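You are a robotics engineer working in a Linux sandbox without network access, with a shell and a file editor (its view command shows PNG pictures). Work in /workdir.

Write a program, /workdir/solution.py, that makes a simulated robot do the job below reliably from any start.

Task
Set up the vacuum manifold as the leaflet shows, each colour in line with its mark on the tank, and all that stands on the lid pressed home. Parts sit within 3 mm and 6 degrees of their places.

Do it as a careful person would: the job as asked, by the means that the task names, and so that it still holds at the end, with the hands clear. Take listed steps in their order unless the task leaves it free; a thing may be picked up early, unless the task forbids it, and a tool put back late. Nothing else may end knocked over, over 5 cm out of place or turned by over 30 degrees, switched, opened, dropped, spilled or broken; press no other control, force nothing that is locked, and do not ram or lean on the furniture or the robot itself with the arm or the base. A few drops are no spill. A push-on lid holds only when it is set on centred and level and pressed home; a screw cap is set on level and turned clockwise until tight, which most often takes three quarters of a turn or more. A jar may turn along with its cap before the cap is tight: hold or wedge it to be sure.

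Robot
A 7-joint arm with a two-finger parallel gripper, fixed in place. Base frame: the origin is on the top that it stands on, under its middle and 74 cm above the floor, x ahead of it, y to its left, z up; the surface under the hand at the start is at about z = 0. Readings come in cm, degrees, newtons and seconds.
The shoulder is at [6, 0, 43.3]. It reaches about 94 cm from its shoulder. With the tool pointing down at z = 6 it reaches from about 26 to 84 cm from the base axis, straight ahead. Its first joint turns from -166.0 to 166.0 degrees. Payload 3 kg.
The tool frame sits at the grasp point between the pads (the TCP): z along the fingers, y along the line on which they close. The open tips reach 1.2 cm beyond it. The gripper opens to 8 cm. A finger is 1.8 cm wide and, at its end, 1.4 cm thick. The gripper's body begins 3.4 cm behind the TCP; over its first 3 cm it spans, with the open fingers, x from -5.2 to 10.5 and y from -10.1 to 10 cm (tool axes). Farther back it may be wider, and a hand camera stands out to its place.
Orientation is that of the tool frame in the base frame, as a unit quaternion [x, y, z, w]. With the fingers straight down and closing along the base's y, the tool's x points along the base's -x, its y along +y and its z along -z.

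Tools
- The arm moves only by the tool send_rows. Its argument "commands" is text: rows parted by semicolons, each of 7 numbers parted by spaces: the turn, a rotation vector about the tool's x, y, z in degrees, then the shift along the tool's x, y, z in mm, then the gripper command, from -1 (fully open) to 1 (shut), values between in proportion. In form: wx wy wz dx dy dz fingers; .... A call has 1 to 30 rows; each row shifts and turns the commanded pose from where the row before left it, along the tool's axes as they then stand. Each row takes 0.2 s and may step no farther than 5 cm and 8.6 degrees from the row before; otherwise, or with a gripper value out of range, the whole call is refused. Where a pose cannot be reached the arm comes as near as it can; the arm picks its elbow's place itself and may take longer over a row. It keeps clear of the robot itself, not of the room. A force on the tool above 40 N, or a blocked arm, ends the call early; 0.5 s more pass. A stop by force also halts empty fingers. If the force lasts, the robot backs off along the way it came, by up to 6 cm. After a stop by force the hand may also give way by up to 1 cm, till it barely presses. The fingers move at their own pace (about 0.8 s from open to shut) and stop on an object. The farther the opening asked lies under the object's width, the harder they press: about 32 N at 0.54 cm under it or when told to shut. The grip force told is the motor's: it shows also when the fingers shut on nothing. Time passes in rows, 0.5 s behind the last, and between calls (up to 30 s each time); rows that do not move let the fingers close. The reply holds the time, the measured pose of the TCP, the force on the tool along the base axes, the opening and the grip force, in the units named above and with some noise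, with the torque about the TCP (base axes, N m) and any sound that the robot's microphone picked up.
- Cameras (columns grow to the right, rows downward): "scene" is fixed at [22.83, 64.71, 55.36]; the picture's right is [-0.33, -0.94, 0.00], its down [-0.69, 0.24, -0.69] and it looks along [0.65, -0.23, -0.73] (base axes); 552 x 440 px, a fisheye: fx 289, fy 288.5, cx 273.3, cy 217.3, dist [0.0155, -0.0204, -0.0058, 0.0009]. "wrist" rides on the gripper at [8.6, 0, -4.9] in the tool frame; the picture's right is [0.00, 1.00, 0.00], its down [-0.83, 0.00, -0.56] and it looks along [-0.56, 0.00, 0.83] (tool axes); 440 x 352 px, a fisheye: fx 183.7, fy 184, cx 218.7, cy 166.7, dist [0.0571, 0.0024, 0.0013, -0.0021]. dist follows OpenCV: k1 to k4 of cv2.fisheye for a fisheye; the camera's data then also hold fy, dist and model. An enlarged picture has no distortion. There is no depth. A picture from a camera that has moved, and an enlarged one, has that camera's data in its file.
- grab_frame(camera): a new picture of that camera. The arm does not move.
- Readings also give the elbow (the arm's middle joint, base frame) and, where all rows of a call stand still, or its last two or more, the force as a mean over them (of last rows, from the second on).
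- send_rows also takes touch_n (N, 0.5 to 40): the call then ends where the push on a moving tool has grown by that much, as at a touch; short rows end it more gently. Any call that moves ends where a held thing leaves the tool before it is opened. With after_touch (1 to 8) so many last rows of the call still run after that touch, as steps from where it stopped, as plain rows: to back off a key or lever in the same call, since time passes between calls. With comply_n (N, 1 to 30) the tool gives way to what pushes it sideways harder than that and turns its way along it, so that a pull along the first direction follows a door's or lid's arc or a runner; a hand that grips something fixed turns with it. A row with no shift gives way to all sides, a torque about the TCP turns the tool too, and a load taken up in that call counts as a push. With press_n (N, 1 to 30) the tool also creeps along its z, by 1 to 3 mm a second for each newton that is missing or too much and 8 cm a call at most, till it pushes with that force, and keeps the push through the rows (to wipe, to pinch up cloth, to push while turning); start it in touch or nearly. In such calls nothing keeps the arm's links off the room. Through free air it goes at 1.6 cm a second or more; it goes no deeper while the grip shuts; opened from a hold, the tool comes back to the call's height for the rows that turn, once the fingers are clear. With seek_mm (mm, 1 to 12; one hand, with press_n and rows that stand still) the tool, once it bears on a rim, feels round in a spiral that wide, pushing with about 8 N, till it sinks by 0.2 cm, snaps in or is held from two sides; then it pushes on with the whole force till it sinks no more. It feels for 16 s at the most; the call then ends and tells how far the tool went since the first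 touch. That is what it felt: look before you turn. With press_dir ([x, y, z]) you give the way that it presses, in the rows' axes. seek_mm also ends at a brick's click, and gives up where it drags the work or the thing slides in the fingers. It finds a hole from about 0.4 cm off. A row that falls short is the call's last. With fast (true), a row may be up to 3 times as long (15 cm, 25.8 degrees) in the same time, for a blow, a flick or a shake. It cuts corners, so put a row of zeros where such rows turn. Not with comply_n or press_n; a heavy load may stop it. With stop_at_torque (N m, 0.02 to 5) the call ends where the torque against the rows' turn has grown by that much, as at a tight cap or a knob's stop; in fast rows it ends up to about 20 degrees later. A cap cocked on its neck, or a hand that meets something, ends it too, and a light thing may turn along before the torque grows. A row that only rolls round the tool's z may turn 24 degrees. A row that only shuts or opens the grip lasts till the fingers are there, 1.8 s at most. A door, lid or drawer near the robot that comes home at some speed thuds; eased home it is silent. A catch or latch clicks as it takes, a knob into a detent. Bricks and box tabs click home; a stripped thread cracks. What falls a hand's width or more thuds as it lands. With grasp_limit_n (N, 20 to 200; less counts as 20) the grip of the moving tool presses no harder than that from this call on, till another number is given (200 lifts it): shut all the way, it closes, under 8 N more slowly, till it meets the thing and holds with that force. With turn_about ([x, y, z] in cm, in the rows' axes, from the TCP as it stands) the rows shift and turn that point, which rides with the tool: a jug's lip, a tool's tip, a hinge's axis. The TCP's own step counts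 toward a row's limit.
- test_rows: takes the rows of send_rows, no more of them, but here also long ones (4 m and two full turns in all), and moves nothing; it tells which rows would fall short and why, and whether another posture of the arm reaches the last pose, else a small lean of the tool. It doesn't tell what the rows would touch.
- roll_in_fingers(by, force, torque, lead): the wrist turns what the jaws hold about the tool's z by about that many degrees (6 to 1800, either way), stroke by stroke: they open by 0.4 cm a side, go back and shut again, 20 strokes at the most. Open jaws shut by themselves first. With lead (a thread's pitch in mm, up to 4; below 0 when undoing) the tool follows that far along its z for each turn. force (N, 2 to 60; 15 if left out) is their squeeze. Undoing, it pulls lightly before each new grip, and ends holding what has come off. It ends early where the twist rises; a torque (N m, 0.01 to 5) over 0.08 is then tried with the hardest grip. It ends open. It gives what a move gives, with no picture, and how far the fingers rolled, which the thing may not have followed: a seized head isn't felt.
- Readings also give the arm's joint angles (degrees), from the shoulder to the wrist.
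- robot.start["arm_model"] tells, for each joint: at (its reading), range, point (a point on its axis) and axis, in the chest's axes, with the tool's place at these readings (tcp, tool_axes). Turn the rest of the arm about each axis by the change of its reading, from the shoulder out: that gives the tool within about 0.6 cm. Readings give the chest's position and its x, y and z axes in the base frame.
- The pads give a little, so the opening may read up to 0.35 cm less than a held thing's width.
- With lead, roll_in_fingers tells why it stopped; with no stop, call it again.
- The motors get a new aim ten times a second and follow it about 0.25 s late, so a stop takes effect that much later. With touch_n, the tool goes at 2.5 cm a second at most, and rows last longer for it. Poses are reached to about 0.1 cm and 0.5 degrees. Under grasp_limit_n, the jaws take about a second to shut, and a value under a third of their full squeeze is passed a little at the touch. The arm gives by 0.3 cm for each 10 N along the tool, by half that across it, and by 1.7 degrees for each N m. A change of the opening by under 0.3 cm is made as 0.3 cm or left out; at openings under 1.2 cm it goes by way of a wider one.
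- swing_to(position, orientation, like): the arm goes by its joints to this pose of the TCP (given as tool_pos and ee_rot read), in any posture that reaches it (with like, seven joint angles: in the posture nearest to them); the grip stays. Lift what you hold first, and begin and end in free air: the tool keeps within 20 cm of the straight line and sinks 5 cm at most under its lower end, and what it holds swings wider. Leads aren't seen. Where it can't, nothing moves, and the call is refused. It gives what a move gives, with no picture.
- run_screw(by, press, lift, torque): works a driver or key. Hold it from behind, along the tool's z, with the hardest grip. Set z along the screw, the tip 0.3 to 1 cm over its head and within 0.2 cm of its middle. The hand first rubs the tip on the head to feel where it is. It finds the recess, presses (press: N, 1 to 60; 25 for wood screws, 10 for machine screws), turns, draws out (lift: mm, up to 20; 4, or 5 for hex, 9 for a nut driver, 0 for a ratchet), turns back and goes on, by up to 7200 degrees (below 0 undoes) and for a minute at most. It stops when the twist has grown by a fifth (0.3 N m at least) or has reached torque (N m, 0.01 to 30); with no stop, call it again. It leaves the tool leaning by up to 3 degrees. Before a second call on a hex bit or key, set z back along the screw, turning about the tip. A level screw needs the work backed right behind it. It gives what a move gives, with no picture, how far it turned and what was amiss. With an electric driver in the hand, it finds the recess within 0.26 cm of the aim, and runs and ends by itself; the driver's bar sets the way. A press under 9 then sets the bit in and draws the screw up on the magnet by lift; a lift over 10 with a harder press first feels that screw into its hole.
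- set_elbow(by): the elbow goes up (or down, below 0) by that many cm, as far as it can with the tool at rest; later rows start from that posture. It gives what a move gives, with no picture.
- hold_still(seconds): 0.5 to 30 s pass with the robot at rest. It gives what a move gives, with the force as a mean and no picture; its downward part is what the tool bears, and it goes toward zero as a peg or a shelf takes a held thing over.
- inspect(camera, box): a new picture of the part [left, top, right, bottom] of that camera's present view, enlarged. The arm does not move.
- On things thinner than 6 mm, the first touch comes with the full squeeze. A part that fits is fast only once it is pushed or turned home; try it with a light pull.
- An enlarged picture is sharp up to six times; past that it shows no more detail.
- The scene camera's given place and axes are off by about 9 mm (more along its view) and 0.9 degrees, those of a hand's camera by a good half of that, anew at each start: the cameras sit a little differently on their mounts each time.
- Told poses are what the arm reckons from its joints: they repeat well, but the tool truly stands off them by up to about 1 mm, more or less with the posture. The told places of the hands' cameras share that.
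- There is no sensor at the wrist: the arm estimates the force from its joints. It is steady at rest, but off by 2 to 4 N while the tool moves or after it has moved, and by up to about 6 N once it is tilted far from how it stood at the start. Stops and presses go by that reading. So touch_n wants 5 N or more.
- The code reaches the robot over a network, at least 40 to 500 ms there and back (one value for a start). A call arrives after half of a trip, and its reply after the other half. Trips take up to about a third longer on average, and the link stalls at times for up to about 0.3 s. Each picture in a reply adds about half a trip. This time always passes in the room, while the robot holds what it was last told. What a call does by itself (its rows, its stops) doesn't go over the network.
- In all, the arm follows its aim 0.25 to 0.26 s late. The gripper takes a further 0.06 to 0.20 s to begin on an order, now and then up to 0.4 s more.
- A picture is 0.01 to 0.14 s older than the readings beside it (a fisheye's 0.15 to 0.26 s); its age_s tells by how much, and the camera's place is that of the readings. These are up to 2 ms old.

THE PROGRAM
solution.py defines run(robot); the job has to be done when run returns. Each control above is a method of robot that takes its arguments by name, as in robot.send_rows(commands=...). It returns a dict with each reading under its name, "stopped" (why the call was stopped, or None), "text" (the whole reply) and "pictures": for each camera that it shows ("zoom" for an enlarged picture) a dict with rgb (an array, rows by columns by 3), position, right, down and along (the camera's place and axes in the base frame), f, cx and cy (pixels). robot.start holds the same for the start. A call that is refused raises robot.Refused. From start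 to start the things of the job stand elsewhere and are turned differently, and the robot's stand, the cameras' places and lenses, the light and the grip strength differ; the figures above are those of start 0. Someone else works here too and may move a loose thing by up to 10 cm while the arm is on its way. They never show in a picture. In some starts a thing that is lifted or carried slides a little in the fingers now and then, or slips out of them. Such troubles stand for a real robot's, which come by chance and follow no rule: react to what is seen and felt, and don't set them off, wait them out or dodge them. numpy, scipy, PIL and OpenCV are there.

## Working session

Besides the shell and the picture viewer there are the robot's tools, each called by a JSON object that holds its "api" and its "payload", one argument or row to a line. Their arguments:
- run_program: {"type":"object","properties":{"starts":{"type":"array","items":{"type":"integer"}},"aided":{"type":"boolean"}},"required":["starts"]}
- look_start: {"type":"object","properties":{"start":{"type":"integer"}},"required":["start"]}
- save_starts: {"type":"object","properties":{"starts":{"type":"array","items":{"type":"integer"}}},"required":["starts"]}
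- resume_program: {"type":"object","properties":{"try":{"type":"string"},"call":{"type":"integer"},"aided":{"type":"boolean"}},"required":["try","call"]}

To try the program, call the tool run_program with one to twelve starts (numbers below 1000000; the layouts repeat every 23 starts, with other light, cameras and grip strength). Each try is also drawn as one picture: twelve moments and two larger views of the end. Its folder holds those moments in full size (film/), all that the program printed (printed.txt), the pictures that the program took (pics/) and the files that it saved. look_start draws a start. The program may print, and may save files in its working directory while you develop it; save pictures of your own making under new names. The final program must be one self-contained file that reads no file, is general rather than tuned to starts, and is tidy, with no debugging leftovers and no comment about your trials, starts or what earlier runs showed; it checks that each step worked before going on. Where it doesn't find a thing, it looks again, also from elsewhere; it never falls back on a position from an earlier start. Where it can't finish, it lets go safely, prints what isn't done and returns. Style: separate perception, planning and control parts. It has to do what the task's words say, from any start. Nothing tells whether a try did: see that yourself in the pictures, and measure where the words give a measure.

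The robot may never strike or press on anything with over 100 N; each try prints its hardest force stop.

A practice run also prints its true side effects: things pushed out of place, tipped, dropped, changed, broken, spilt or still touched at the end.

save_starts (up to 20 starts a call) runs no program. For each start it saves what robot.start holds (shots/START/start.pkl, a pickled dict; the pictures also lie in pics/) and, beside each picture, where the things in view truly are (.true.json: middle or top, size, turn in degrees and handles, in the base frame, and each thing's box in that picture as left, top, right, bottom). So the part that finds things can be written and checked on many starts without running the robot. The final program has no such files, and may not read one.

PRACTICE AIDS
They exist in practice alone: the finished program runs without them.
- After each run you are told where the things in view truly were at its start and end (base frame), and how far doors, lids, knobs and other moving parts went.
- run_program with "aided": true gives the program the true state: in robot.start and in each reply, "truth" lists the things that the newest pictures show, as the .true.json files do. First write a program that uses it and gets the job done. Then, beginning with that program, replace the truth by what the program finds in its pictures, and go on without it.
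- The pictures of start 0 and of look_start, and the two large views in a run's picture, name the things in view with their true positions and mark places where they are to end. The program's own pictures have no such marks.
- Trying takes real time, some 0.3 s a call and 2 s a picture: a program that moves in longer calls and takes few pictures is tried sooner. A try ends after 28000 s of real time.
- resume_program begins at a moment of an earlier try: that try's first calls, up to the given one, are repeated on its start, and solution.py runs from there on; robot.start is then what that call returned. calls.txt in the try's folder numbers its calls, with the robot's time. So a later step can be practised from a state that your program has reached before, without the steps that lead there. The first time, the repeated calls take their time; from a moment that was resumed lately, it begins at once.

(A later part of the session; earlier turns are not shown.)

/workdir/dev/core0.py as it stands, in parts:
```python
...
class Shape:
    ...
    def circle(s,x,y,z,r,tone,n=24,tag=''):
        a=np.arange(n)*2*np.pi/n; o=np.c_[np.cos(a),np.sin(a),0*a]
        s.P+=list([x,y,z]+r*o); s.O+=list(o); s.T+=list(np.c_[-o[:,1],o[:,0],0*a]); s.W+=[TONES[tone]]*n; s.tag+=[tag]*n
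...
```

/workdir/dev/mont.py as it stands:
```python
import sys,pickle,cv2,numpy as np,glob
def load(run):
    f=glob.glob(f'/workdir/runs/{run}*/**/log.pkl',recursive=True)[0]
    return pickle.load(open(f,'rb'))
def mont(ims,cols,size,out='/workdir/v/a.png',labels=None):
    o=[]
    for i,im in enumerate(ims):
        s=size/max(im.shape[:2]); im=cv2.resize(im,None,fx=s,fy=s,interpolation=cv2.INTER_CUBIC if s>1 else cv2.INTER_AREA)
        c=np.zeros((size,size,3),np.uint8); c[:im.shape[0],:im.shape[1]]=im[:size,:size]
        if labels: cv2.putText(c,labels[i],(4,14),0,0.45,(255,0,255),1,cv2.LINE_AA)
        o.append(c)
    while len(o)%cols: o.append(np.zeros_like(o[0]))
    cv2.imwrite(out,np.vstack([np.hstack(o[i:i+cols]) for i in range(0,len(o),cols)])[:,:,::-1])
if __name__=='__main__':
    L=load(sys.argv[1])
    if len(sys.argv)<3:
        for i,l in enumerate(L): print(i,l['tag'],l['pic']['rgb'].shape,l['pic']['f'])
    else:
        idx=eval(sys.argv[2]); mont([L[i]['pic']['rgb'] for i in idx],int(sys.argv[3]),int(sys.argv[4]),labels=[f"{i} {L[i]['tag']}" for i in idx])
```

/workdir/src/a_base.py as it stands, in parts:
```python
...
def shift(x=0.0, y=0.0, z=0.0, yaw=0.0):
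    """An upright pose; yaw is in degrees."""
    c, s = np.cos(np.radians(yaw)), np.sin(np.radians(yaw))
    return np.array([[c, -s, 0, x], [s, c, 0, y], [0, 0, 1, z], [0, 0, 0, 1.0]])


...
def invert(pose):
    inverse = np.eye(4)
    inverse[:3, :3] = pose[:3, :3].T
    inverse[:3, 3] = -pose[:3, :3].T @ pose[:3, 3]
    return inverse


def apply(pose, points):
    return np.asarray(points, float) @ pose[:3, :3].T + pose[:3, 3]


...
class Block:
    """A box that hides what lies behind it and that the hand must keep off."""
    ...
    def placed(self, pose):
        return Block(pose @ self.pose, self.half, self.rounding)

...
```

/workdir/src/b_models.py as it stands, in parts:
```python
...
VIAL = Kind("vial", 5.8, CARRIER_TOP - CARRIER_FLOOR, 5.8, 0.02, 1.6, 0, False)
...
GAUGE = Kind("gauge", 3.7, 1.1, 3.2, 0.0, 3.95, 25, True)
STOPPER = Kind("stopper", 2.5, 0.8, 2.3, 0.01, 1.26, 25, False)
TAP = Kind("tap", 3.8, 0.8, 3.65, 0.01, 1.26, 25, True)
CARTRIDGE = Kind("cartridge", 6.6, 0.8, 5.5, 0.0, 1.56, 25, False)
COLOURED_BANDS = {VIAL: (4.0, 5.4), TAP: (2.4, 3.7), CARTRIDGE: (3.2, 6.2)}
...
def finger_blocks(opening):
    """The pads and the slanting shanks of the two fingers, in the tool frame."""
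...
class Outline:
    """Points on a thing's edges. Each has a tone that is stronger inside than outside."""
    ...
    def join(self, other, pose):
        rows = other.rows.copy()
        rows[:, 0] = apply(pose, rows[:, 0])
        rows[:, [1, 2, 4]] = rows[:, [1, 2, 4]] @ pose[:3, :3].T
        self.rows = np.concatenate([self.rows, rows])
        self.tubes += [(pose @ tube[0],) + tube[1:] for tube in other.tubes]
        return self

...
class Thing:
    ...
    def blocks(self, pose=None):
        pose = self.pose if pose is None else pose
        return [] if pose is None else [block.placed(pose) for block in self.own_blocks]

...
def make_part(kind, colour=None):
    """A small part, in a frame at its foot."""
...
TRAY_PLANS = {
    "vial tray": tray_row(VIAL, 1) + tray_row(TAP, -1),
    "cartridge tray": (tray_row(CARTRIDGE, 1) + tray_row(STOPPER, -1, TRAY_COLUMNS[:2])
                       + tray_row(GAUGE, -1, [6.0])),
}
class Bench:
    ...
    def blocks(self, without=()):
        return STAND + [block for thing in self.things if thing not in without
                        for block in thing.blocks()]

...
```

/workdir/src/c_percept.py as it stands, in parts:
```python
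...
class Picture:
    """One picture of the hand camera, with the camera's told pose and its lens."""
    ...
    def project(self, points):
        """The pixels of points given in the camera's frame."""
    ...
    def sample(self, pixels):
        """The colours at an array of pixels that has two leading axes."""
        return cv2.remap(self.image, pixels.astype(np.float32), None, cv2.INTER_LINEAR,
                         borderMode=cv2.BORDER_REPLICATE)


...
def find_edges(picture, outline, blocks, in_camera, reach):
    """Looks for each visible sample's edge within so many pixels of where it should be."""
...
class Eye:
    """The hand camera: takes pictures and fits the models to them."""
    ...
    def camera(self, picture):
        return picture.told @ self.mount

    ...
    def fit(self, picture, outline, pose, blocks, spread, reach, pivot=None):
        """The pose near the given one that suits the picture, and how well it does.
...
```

View /workdir/runs/008_start1/film.png

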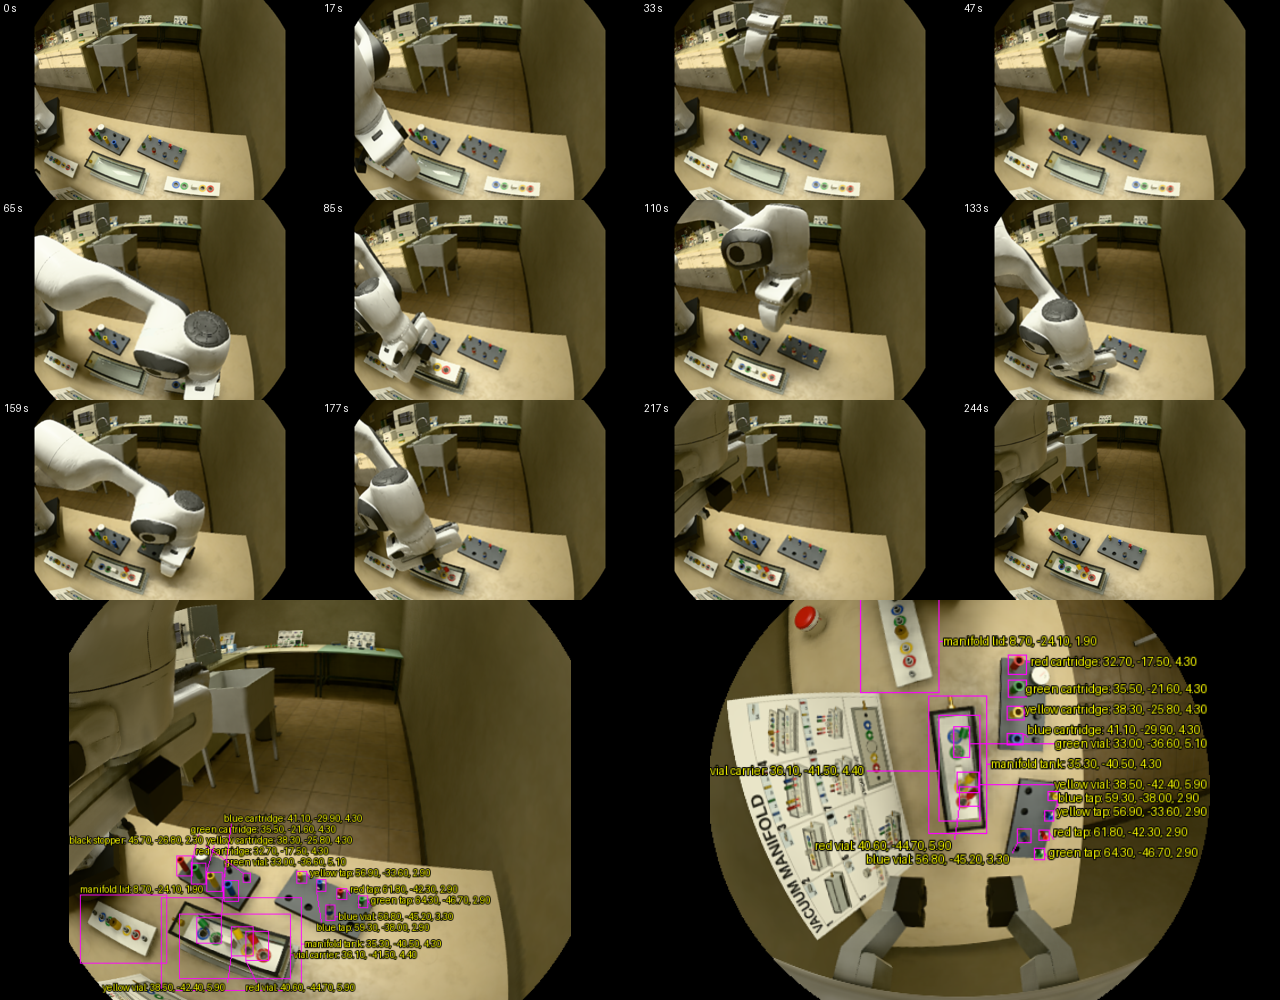

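```bash
cd /workdir; ls -la --time-style=full-iso runs/008*/pics | awk '{print $7,$9}' | grep png | head -50 | tr '\n' ' '; cat > dev/view.py <<'E'
import sys,pickle,glob; sys.path.insert(0,'/workdir/dev')
exec(''.join(open(f'/workdir/src/{n}.py').read() for n in ('a_base','b_models','c_percept','d_plan')))
from mont import mont,load
np.set_printoptions(precision=2,suppress=True,linewidth=200)
def unpack(l):
    p=Picture(l['pic']); o=Outline(); o.rows=l['outline']; o.tubes=l['tubes']; bl=[Block(*b) for b in l['blocks']]
    e=Eye.__new__(Eye); e.mount=l['mount']; return p,o,bl,e
def draw(p,o,bl,e,pose,pose0=None,scale=2,gain=1.0):
    im=cv2.resize(np.clip(p.data['rgb']*gain,0,255).astype(np.uint8),None,fx=scale,fy=scale,interpolation=cv2.INTER_CUBIC)
    ic=invert(e.camera(p))@pose; ed=find_edges(p,o,[b.placed(invert(pose if pose0 is None else pose0)) for b in bl],ic,3.0)
    if len(ed.points):
        u=p.project(apply(ic,ed.points)); miss=((u-ed.pixels)*ed.normals).sum(1)
        for q,m,f in zip(u,miss,ed.found):
            c=(0,255,255) if f and abs(m)<0.9+p.data['f']/700 else (255,0,255)
            cv2.circle(im,(int(((q[0]+.5)*scale-.5)*16),int(((q[1]+.5)*scale-.5)*16)),24,c,-1,cv2.LINE_AA,4)
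    return im
if __name__=='__main__':
    L=load(sys.argv[1])
    if len(sys.argv)<3:
        for i,l in enumerate(L): print(i,l['tag'],'%.2f'%l['sup'],end=' | ')
    else:
        idx=eval(sys.argv[2]) if sys.argv[2][0] in '[r' else [i for i,l in enumerate(L) if sys.argv[2][1:] in l['tag']]
        ims=[draw(*unpack(L[i]),L[i]['pose'],L[i]['pose0']) for i in idx]
        mont(ims,int(sys.argv[3]),int(sys.argv[4]),labels=['%d %s %.2f'%(i,L[i]['tag'],L[i]['sup']) for i in idx])
E
python3 dev/view.py 008
```

```text
00:00:00.000000000 000_scene.png 00:00:00.000000000 000_wrist.png 00:00:00.000000000 003_wrist.png 00:00:00.000000000 004_zoom.png 00:00:00.000000000 007_zoom.png 00:00:00.000000000 010_zoom.png 00:00:00.000000000 013_zoom.png 00:00:00.000000000 015_wrist.png 00:00:00.000000000 016_zoom.png 00:00:00.000000000 019_wrist.png 00:00:00.000000000 020_zoom.png 00:00:00.000000000 022_wrist.png 00:00:00.000000000 023_zoom.png 00:00:00.000000000 025_zoom.png 00:00:00.000000000 030_wrist.png 00:00:00.000000000 031_zoom.png 00:00:00.000000000 032_zoom.png 00:00:00.000000000 035_wrist.png 00:00:00.000000000 036_zoom.png 00:00:00.000000000 038_wrist.png 00:00:00.000000000 039_zoom.png 00:00:00.000000000 042_wrist.png 00:00:00.000000000 043_zoom.png 00:00:00.000000000 048_wrist.png 00:00:00.000000000 049_zoom.png 00:00:00.000000000 055_zoom.png 00:00:00.000000000 066_zoom.png 00:00:00.000000000 069_zoom.png 00:00:00.000000000 080_zoom.png 00:00:00.000000000 085_zoom.png 00:00:00.000000000 094_zoom.png 00:00:00.000000000 096_zoom.png 00:00:00.000000000 106_zoom.png 00:00:00.000000000 111_zoom.png 00:00:00.000000000 119_zoom.png 00:00:00.000000000 121_zoom.png 00:00:00.000000000 130_zoom.png 00:00:00.000000000 135_zoom.png 00:00:00.000000000 146_zoom.png 00:00:00.000000000 148_zoom.png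 00:00:00.000000000 154_zoom.png 00:00:00.000000000 157_wrist.png 00:00:00.000000000 158_zoom.png 00:00:00.000000000 162_zoom.png 00:00:00.000000000 165_wrist.png 00:00:00.000000000 166_zoom.png 00:00:00.000000000 170_zoom.png 00:00:00.000000000 173_wrist.png 00:00:00.000000000 174_zoom.png 0 4 candidates tank 0.89 | 1 10 calibrate  0.90 | 2 10 calibrate  0.91 | 3 10 calibrate  0.88 | 4 13 candidates lid 0.78 | 5 16 candidates carrier 0.90 | 6 19 candidates tray 0.83 | 7 19 read_tray  0.19 | 8 19 read_tray  0.33 | 9 19 read_tray  0.15 | 10 19 read_tray  0.91 | 11 20 candidates tray 0.83 | 12 20 read_tray  0.30 | 13 20 read_tray  0.88 | 14 20 read_tray  0.23 | 15 20 read_tray  0.38 | 16 25 candidates tray 0.85 | 17 25 read_tray  0.24 | 18 25 read_tray  0.23 | 19 25 read_tray  0.22 | 20 25 read_tray  0.60 | 21 26 candidates tray 0.71 | 22 26 read_tray  0.88 | 23 26 read_tray  0.25 | 24 26 read_tray  0.37 | 25 26 read_tray  0.23 | 26 29 candidates tray 0.69 | 27 29 read_tray  0.25 | 28 29 read_tray  0.12 | 29 29 read_tray  0.90 | 30 29 read_tray  0.11 | 31 32 candidates tray 0.78 | 32 32 read_tray  0.89 | 33 32 read_tray  0.25 | 34 35 candidates tray 0.71 | 35 35 read_tray  0.88 | 36 35 read_tray  0.33 | 37 40 candidates tray 0.65 | 38 40 read_tray  0.78 | 39 40 read_tray  0.29 | 40 44 locate carrier 0.90 | 41 53 locate tank 0.82 | 42 55 locate_held carrier 0.79 | 43 64 locate tank 0.64 | 44 64 offset carrier 0.89 | 45 68 locate vial tray 0.83 | 46 75 locate_held red vial 0.52 | 47 75 locate carrier 0.91 | 48 77 locate_held red vial 0.58 | 49 77 locate carrier 0.67 | 50 85 locate carrier 0.52 | 51 85 offset red vial 0.00 | 52 89 locate vial tray 0.78 | 53 96 locate_held yellow vial 0.44 | 54 96 locate carrier 0.71 | 55 98 locate_held yellow vial 0.48 | 56 98 locate carrier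 0.62 | 57 106 locate carrier 0.54 | 58 106 offset yellow vial 0.00 | 59 110 locate vial tray 0.77 | 60 119 locate_held green vial 0.54 | 61 119 locate carrier 0.63 | 62 121 locate_held green vial 0.52 | 63 121 locate carrier 0.50 | 64 127 locate carrier 0.36 | 65 130 candidates tank 0.90 | 66 134 locate tank 0.31 | 67 137 candidates tank 0.90 | 68 141 locate tank 0.29 | 69 144 candidates tank 0.90 | 
```

```bash
cd /workdir; python3 dev/view.py 008 "[10,13,41,42,46,47,48,49,55,44,45,4]" 4 480
```

```text
(no output)
```

View /workdir/v/a.png

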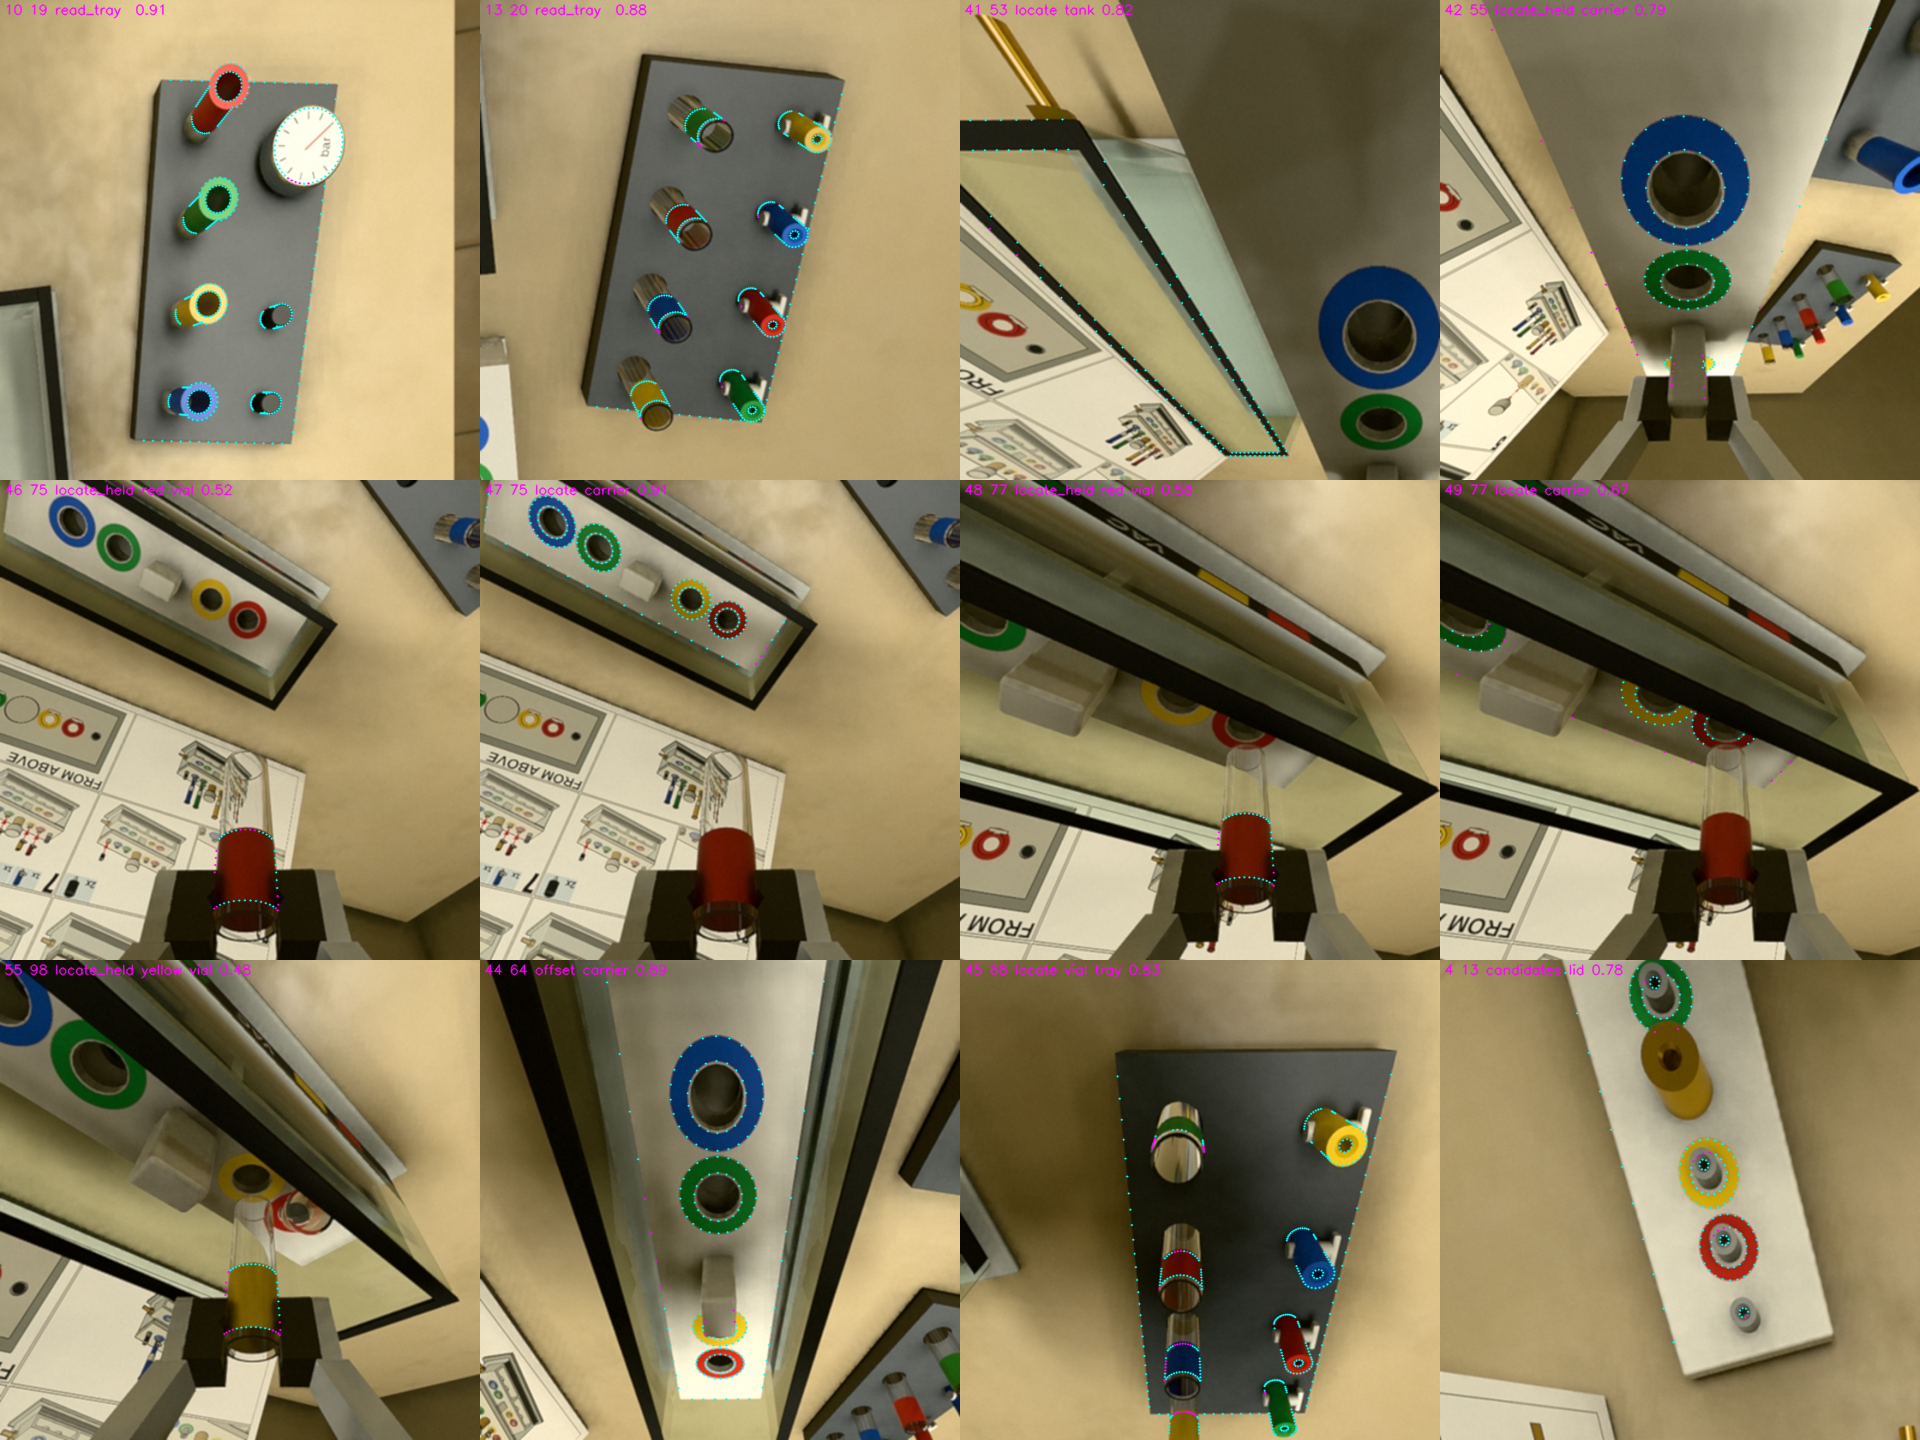

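```bash
cd /workdir; cat dev/e3.py | sed -n 1,60p; python3 - <<'E'
import sys; sys.path.insert(0,'/workdir/dev')
from view import *
L=load('006')
for i in (7,8,9,10,11,14,15,18,19,22,23,26):
    l=L[i]; t=l['truth']; t=t['things'] if isinstance(t,dict) else t
    print(i,l['tag'],l['p'],l['opening'],l['pic']['f'],[(x['name'],x['centre']) for x in t if abs(x['centre'][0]-l['p'][0])+abs(x['centre'][1]-l['p'][1])<1.5])
E
```

```text
def run(robot):
    a=Arm(robot); T=truth(robot); K=Kin(robot.start)
    C=lambda n: np.array(T[n]['centre']); Y=lambda n:T[n]['yaw']+180
    def view(tag,X,yaw,dist,elev,rad,lean=0):
        p,R=campose(a,X,yaw,dist,elev,lean)
        q,e=K.ik(p,R)
        if e>0.1: print('no ik',tag,p,yaw,q,e); return
        if swing(a,K,p,R): a.zoom(X,rad,tag)
    def loc(n,d):
        y=np.radians(T[n]['yaw']); return C(n)*[1,1,0]+np.array([d[0]*np.cos(y)-d[1]*np.sin(y),d[0]*np.sin(y)+d[1]*np.cos(y),d[2]])
    def hold(n,X,yaw,top,w,tag):
        R=down(yaw); swing(a,K,[X[0],X[1],top+9],R); a.grip(w); a.zoom([X[0],X[1],top],4,tag+' pre')
        a.go([X[0],X[1],top+2]); a.go([X[0],X[1],top-.2],touch_n=8); a.zoom(a.p-[0,0,1.5],4,tag+' at')
        a.grip(0); a.zoom(a.p-[0,0,1.5],4,tag+' shut')
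        a.go([X[0],X[1],top+3],step=.5); a.go([X[0],X[1],top+8]); a.go(a.cp); a.zoom(a.p-[0,0,2.2],4.2,tag+' held'); print(a.last['opening'])
        a.go([X[0],X[1],top+2]); r=a.go([X[0],X[1],top-.3],touch_n=8); a.grip(w); a.go([X[0],X[1],top+9])
    try:
        a.go(a.p+[0,0,4])
        n='manifold lid'; X=loc(n,[0,0,2]); az=np.degrees(np.arctan2(X[1],X[0]-6))
        for dy,el,ln,d in [(180,60,20,24),(150,50,20,24),(-130,60,15,22),(110,55,10,22),(180,35,30,26),(90,75,0,16),(-90,75,0,16)]: view('lid',X,az+dy,d,el,12,ln)
        view('plate',[14,-8,4],170,30,30,14,35); a.frame('plate')
        view('plate',[14,10,4],185,32,32,16,35); a.frame('plate')
        n='red cartridge'; X=loc(n,[-7.5,-2.8,3])
        swing(a,K,[45,-5,22],down(0))
        hold(n,C('blue cartridge'),Y(n),7.0,3.6,'cart')
        hold(n,C('black stopper'),Y(n),3.6,3,'stop')
        hold(n,loc(n,[-1.5,-5.5,0]),Y(n)-90,4.4,6,'gauge')
        n='red vial'
        hold(n,C('green vial'),Y(n),6.2,3.2,'vial')
        hold(n,loc(n,[5,-5.5,0]),Y(n),4.8,3,'tap')
    finally: a.save()
7 cart pre [ 41.09 -29.88  15.94] 3.63 884.0 [('blue cartridge', [41.1, -29.9, 4.3])]
8 cart at [ 41.12 -29.85   6.78] 3.63 513.3 [('blue cartridge', [41.1, -29.9, 4.3])]
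9 cart shut [ 41.11 -29.85   6.8 ] 1.54 513.3 [('blue cartridge', [41.1, -29.9, 4.3])]
10 cart held [ 41.11 -29.91  15.01] 1.54 523.5 [('blue cartridge', [41.1, -29.9, 12.5])]
11 stop pre [ 45.69 -26.79  12.61] 3.04 884.0 [('black stopper', [45.7, -26.8, 2.3])]
14 stop held [ 45.62 -26.72  11.6 ] 1.08 523.5 [('black stopper', [45.6, -26.8, 9.7])]
15 gauge pre [ 38.08 -15.69  13.45] 5.99 882.9 []
18 gauge held [ 38.09 -15.61  12.38] 3.9 523.5 []
19 vial pre [ 51.79 -36.48  15.16] 3.19 884.0 [('green vial', [51.8, -36.5, 3.3])]
22 vial held [ 51.77 -36.5   14.21] 1.46 523.5 [('green vial', [51.8, -36.5, 11.5])]
23 tap pre [ 56.56 -33.7   13.78] 3.17 884.0 [('yellow tap', [56.9, -33.6, 2.9])]
26 tap held [ 56.53 -33.76  12.82] 1.22 523.5 [('yellow tap', [56.8, -33.7, 11.2])]
```

```bash
cd /workdir; cat > dev/t_hand.py <<'E'
from view import *
mount=load('008')[1]['mount']; L=load('006')
e=Eye.__new__(Eye); e.mount=mount
def hand(l):
    h=shift(*l['p']); h[:3,:3]=l['R']; return h
ims=[]
for pre,shut,held,kind,col,foot in ((7,9,10,CARTRIDGE,'blue',1.0),(11,13,14,STOPPER,None,1.0),(15,17,18,GAUGE,None,.7),(19,21,22,VIAL,'green',.4),(23,25,26,TAP,'yellow',1.0)):
    th=make_part(kind,col); pose=shift(*L[shut]['p'][:2],foot,123.9 if kind in(CARTRIDGE,STOPPER,GAUGE) else 119.7)
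    p=Picture(L[pre]['pic']); pose,f=e.fit(p,th.outline,pose,th.blocks(pose),[.3,.3,.01,.01,.01,.01],.3); print(th.name,'pre',f)
    ims.append(draw(p,th.outline,th.blocks(pose),e,pose))
    for k in (shut-1,shut,held):
        h=hand(L[k]); ps=pose if k!=held else h@invert(hand(L[shut]))@pose
        bl=th.blocks(ps)+[b.placed(h) for b in finger_blocks(L[k]['opening'])]
        p=Picture(L[k]['pic']); p2,f=e.fit(p,th.outline,ps,bl,[0.1, 0.05, 0.3, 0.5, 3, 2],.35,h); print('    ',L[k]['tag'],f, 'foot',(invert(h)@p2)[:3,3]-(invert(h)@ps)[:3,3])
        if k!=shut: ims.append(draw(p,th.outline,bl,e,ps))
mont(ims,5,400); 
mont([ims[3*j+i] for i in range(3) for j in range(5)],5,400)
E
cd dev; python3 t_hand.py
```

```text
blue cartridge pre Fit(values=array([-0.03, -0.02,  0.  , -0.  , -0.  , -0.  ]), support=np.float64(0.6277006436173778), count=63)
     cart at Fit(values=array([ 0.03, -0.02, -0.08,  0.08,  0.38,  0.01]), support=np.float64(0.30080181327080574), count=32) foot [ 0.07 -0.02 -0.08]
     cart shut Fit(values=array([ 0.03, -0.02, -0.09, -0.03,  0.36,  0.02]), support=np.float64(0.28617540294932964), count=26) foot [ 0.06 -0.02 -0.09]
     cart held Fit(values=array([ 0.06, -0.04, -0.06, -0.13,  2.98,  0.09]), support=np.float64(0.4924943998144835), count=39) foot [ 0.36 -0.03 -0.07]
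stopper pre Fit(values=array([ 0.  , -0.05, -0.  ,  0.  , -0.  ,  0.  ]), support=np.float64(0.736599121108401), count=38)
     stop at Fit(values=array([ 0.05, -0.02, -0.15,  0.03,  0.94, -0.1 ]), support=np.float64(0.6575121664572111), count=39) foot [ 0.1  -0.03 -0.15]
     stop shut Fit(values=array([ 0.  , -0.02, -0.22,  0.14,  0.49, -0.01]), support=np.float64(0.27456252880681714), count=15) foot [ 0.03 -0.03 -0.22]
     stop held Fit(values=array([ 0.1 , -0.09, -0.21,  0.21,  0.4 , -0.05]), support=np.float64(0.6709697659788774), count=30) foot [ 0.12 -0.1  -0.21]
gauge pre Fit(values=array([ 0.06,  0.04, -0.  , -0.  ,  0.  ,  0.  ]), support=np.float64(0.9201762700973198), count=48)
     gauge at Fit(values=array([ 0.05,  0.  , -0.13, -0.27,  0.07,  0.02]), support=np.float64(0.6059007578803564), count=32) foot [ 0.06  0.02 -0.13]
     gauge shut Fit(values=array([ 0.06,  0.06, -0.12, -0.21,  0.03, -0.05]), support=np.float64(0.6085909423242551), count=32) foot [ 0.06  0.08 -0.12]
     gauge held Fit(values=array([-0.04,  0.04, -0.09, -0.11, -0.68, -0.07]), support=np.float64(0.6076137461324961), count=24) foot [-0.08  0.04 -0.09]
green vial pre Fit(values=array([-0.02, -0.1 ,  0.  ,  0.  , -0.  , -0.  ]), support=np.float64(0.6317122178262261), count=33)
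     vial at Fit(values=array([-0.05, -0.02, -0.07, -0.2 ,  1.05,  0.06]), support=np.float64(0.4215604472733185), count=29) foot [ 0.05  0.   -0.07]
     vial shut Fit(values=array([ 0.09, -0.08, -0.09,  0.08,  6.05, -0.07]), support=np.float64(0.4356631832218009), count=22) foot [ 0.68 -0.09 -0.12]
     vial held Fit(values=array([-0.02,  0.03, -0.09, -0.07,  0.78,  0.  ]), support=np.float64(0.123322725690659), count=9) foot [ 0.06  0.03 -0.09]
yellow tap pre Fit(values=array([-0.15, -0.1 ,  0.  , -0.  ,  0.  , -0.  ]), support=np.float64(0.874136344553604), count=53)
     tap at Fit(values=array([ 0.08, -0.02, -0.16,  0.  ,  0.66,  0.04]), support=np.float64(0.7175848085292821), count=49) foot [ 0.12 -0.02 -0.16]
     tap shut Fit(values=array([ 0.05, -0.09, -0.25,  0.17,  1.17,  0.35]), support=np.float64(0.45544874659970025), count=37) foot [ 0.13 -0.11 -0.25]
     tap held Fit(values=array([-0.05, -0.06, -0.08,  0.55, -1.31,  0.39]), support=np.float64(0.3698108196325545), count=27) foot [-0.13 -0.09 -0.08]
```

View /workdir/v/a.png

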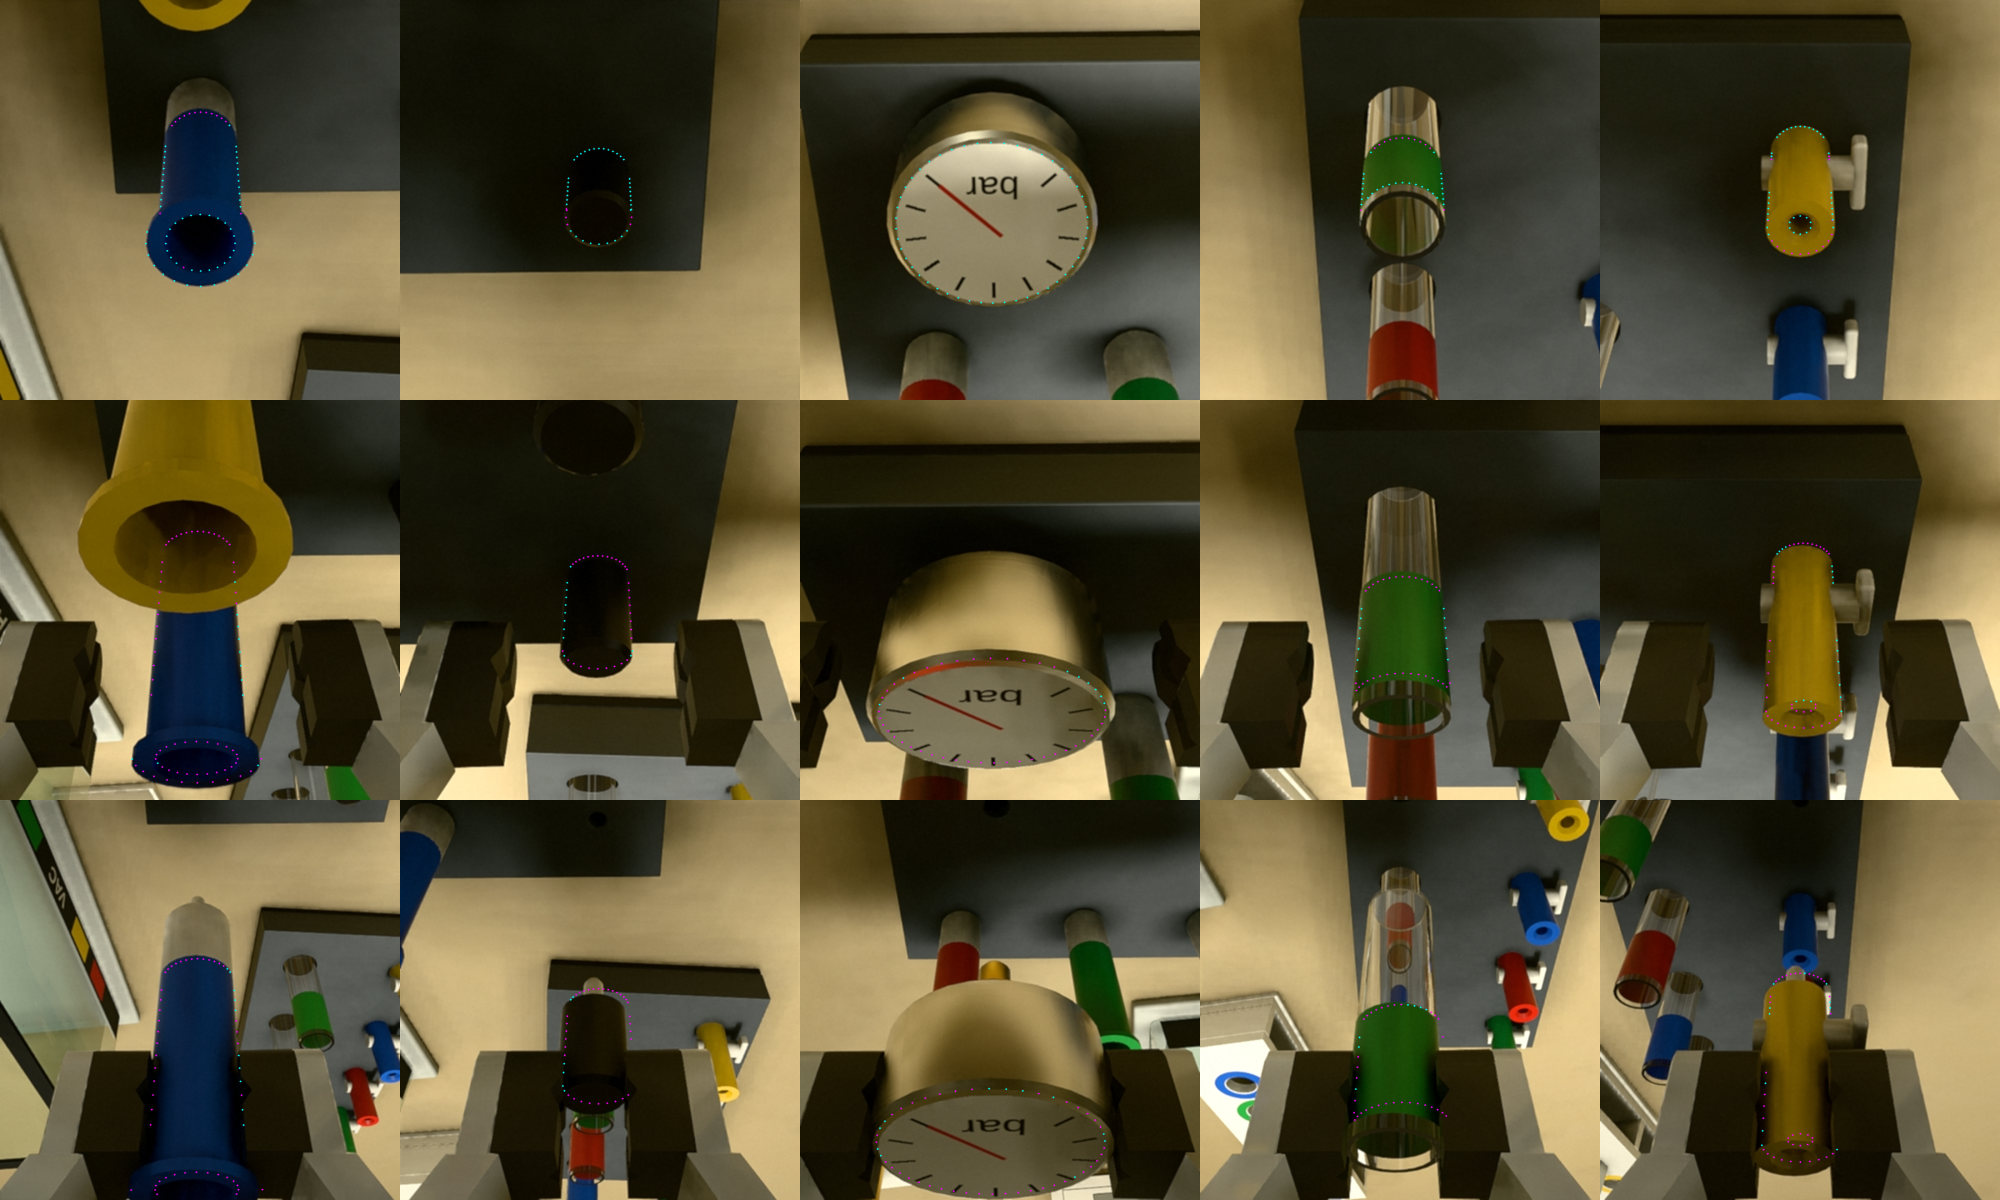

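```bash
cd /workdir/dev; cat > t_col.py <<'E'
from view import *
L=load('008')
for i,name in ((10,'cartridge tray'),(13,'vial tray'),(22,'vial tray'),(29,'cartridge tray')):
    p,o,bl,e=unpack(L[i]); cam=e.camera(p); print(i,name)
    for kind,seat in TRAY_PLANS[name]:
        if kind not in COLOURED_BANDS: continue
        pts=apply(L[i]['pose']@seat,np.outer(np.linspace(*COLOURED_BANDS[kind],8),[0,0,1]))
        u=p.project(apply(invert(cam),pts)); hsv=cv2.cvtColor(p.sample(u[None]),cv2.COLOR_RGB2HSV)[0]
        print('  ',kind.name,' '.join('%3d/%2d/%3d'%(h,s*100,v) for h,s,v in hsv))
E
python3 t_col.py
```

```text
10 cartridge tray
   cartridge 221/46/213 221/46/216 221/40/167 218/23/ 85 100/ 2/ 47 225/19/ 27 224/39/ 27 223/40/ 27
   cartridge  45/61/215  46/52/253  46/50/248  44/52/166  39/68/ 73  38/84/ 62  39/84/ 61  39/83/ 62
   cartridge  97/84/ 74 103/73/ 87 117/40/194 119/40/210 114/43/131  85/69/ 36  77/60/ 36  77/56/ 41
   cartridge  13/96/104  13/96/103  14/96/103   7/71/178   5/63/253   8/71/140  19/81/ 56  18/82/ 56
13 vial tray
   vial  47/99/139  46/97/141  46/88/137  45/75/100  42/83/ 54  43/83/ 64  44/85/ 76  44/86/ 79
   vial 213/90/ 80 215/67/ 79 212/ 9/ 94  46/15/ 71  42/25/ 37  36/17/ 44  29/15/ 44  23/12/ 43
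   vial  12/71/107  22/31/118  44/20/ 78  52/15/ 74  47/14/107  34/31/ 87  30/55/ 71  29/60/ 71
   vial  75/17/111  56/16/ 69  55/13/ 80  55/10/113  54/11/114  55/13/110  59/23/ 82  63/38/ 65
   tap 130/95/ 65 130/95/ 66 130/95/ 66 129/86/ 88 129/68/148 129/69/135 124/90/ 58 123/99/ 37
   tap   6/99/ 92   7/99/ 95   6/98/108   6/86/172   6/82/208   5/86/161   1/98/ 77   0/99/ 59
   tap 212/97/ 72 213/97/ 78 215/81/122 216/71/181 216/72/184 216/82/121 221/98/ 54 220/99/ 46
   tap  46/98/122  45/87/145  44/64/208  44/61/229  44/66/213  43/84/134  41/99/ 77  41/99/ 75
22 vial tray
   vial  47/99/154  47/98/156  47/93/152  46/87/112  44/87/ 66  44/85/ 75  44/87/ 88  44/90/ 89
   vial 212/90/ 90 214/59/ 86 179/ 2/ 93  43/22/ 70  40/25/ 56  31/28/ 46  25/29/ 43  16/24/ 42
   vial  17/49/118  31/31/ 95  44/26/ 68  48/17/ 98  45/18/109  38/27/101  33/54/ 79  32/74/ 73
   vial  46/28/ 69  45/21/ 95  45/21/103  46/21/103  46/21/103  46/20/103  45/21/104  46/27/ 96
   tap 130/94/ 80 131/94/ 81 130/94/ 88 129/75/137 129/68/172 129/73/134 124/93/ 61 123/99/ 45
   tap   7/99/106   6/97/122   7/88/174   7/85/216   6/86/206   4/92/134   0/99/ 74   0/99/ 63
   tap 214/86/109 215/76/152 215/75/172 215/77/165 216/84/124 219/95/ 73 225/99/ 49 225/99/ 47
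   tap  46/84/242  47/85/238  47/88/214  47/93/171  46/98/124  44/99/ 92  42/99/ 76  41/99/ 71
29 cartridge tray
   cartridge 212/80/ 85 211/81/ 84 212/79/ 86 212/79/ 86 212/82/ 87 216/71/166 217/69/180 232/98/ 23
   cartridge  45/98/158  45/97/160  45/97/164  45/97/162  45/98/156  45/70/220  48/57/218  35/99/ 58
   cartridge  99/89/ 85  98/88/ 86  98/89/ 87  98/87/ 88  98/86/ 86 113/67/125 125/54/179 113/99/ 18
   cartridge  14/98/125  14/97/127  14/97/128  14/96/129  15/97/126  12/94/144   6/73/243   0/99/ 39
```

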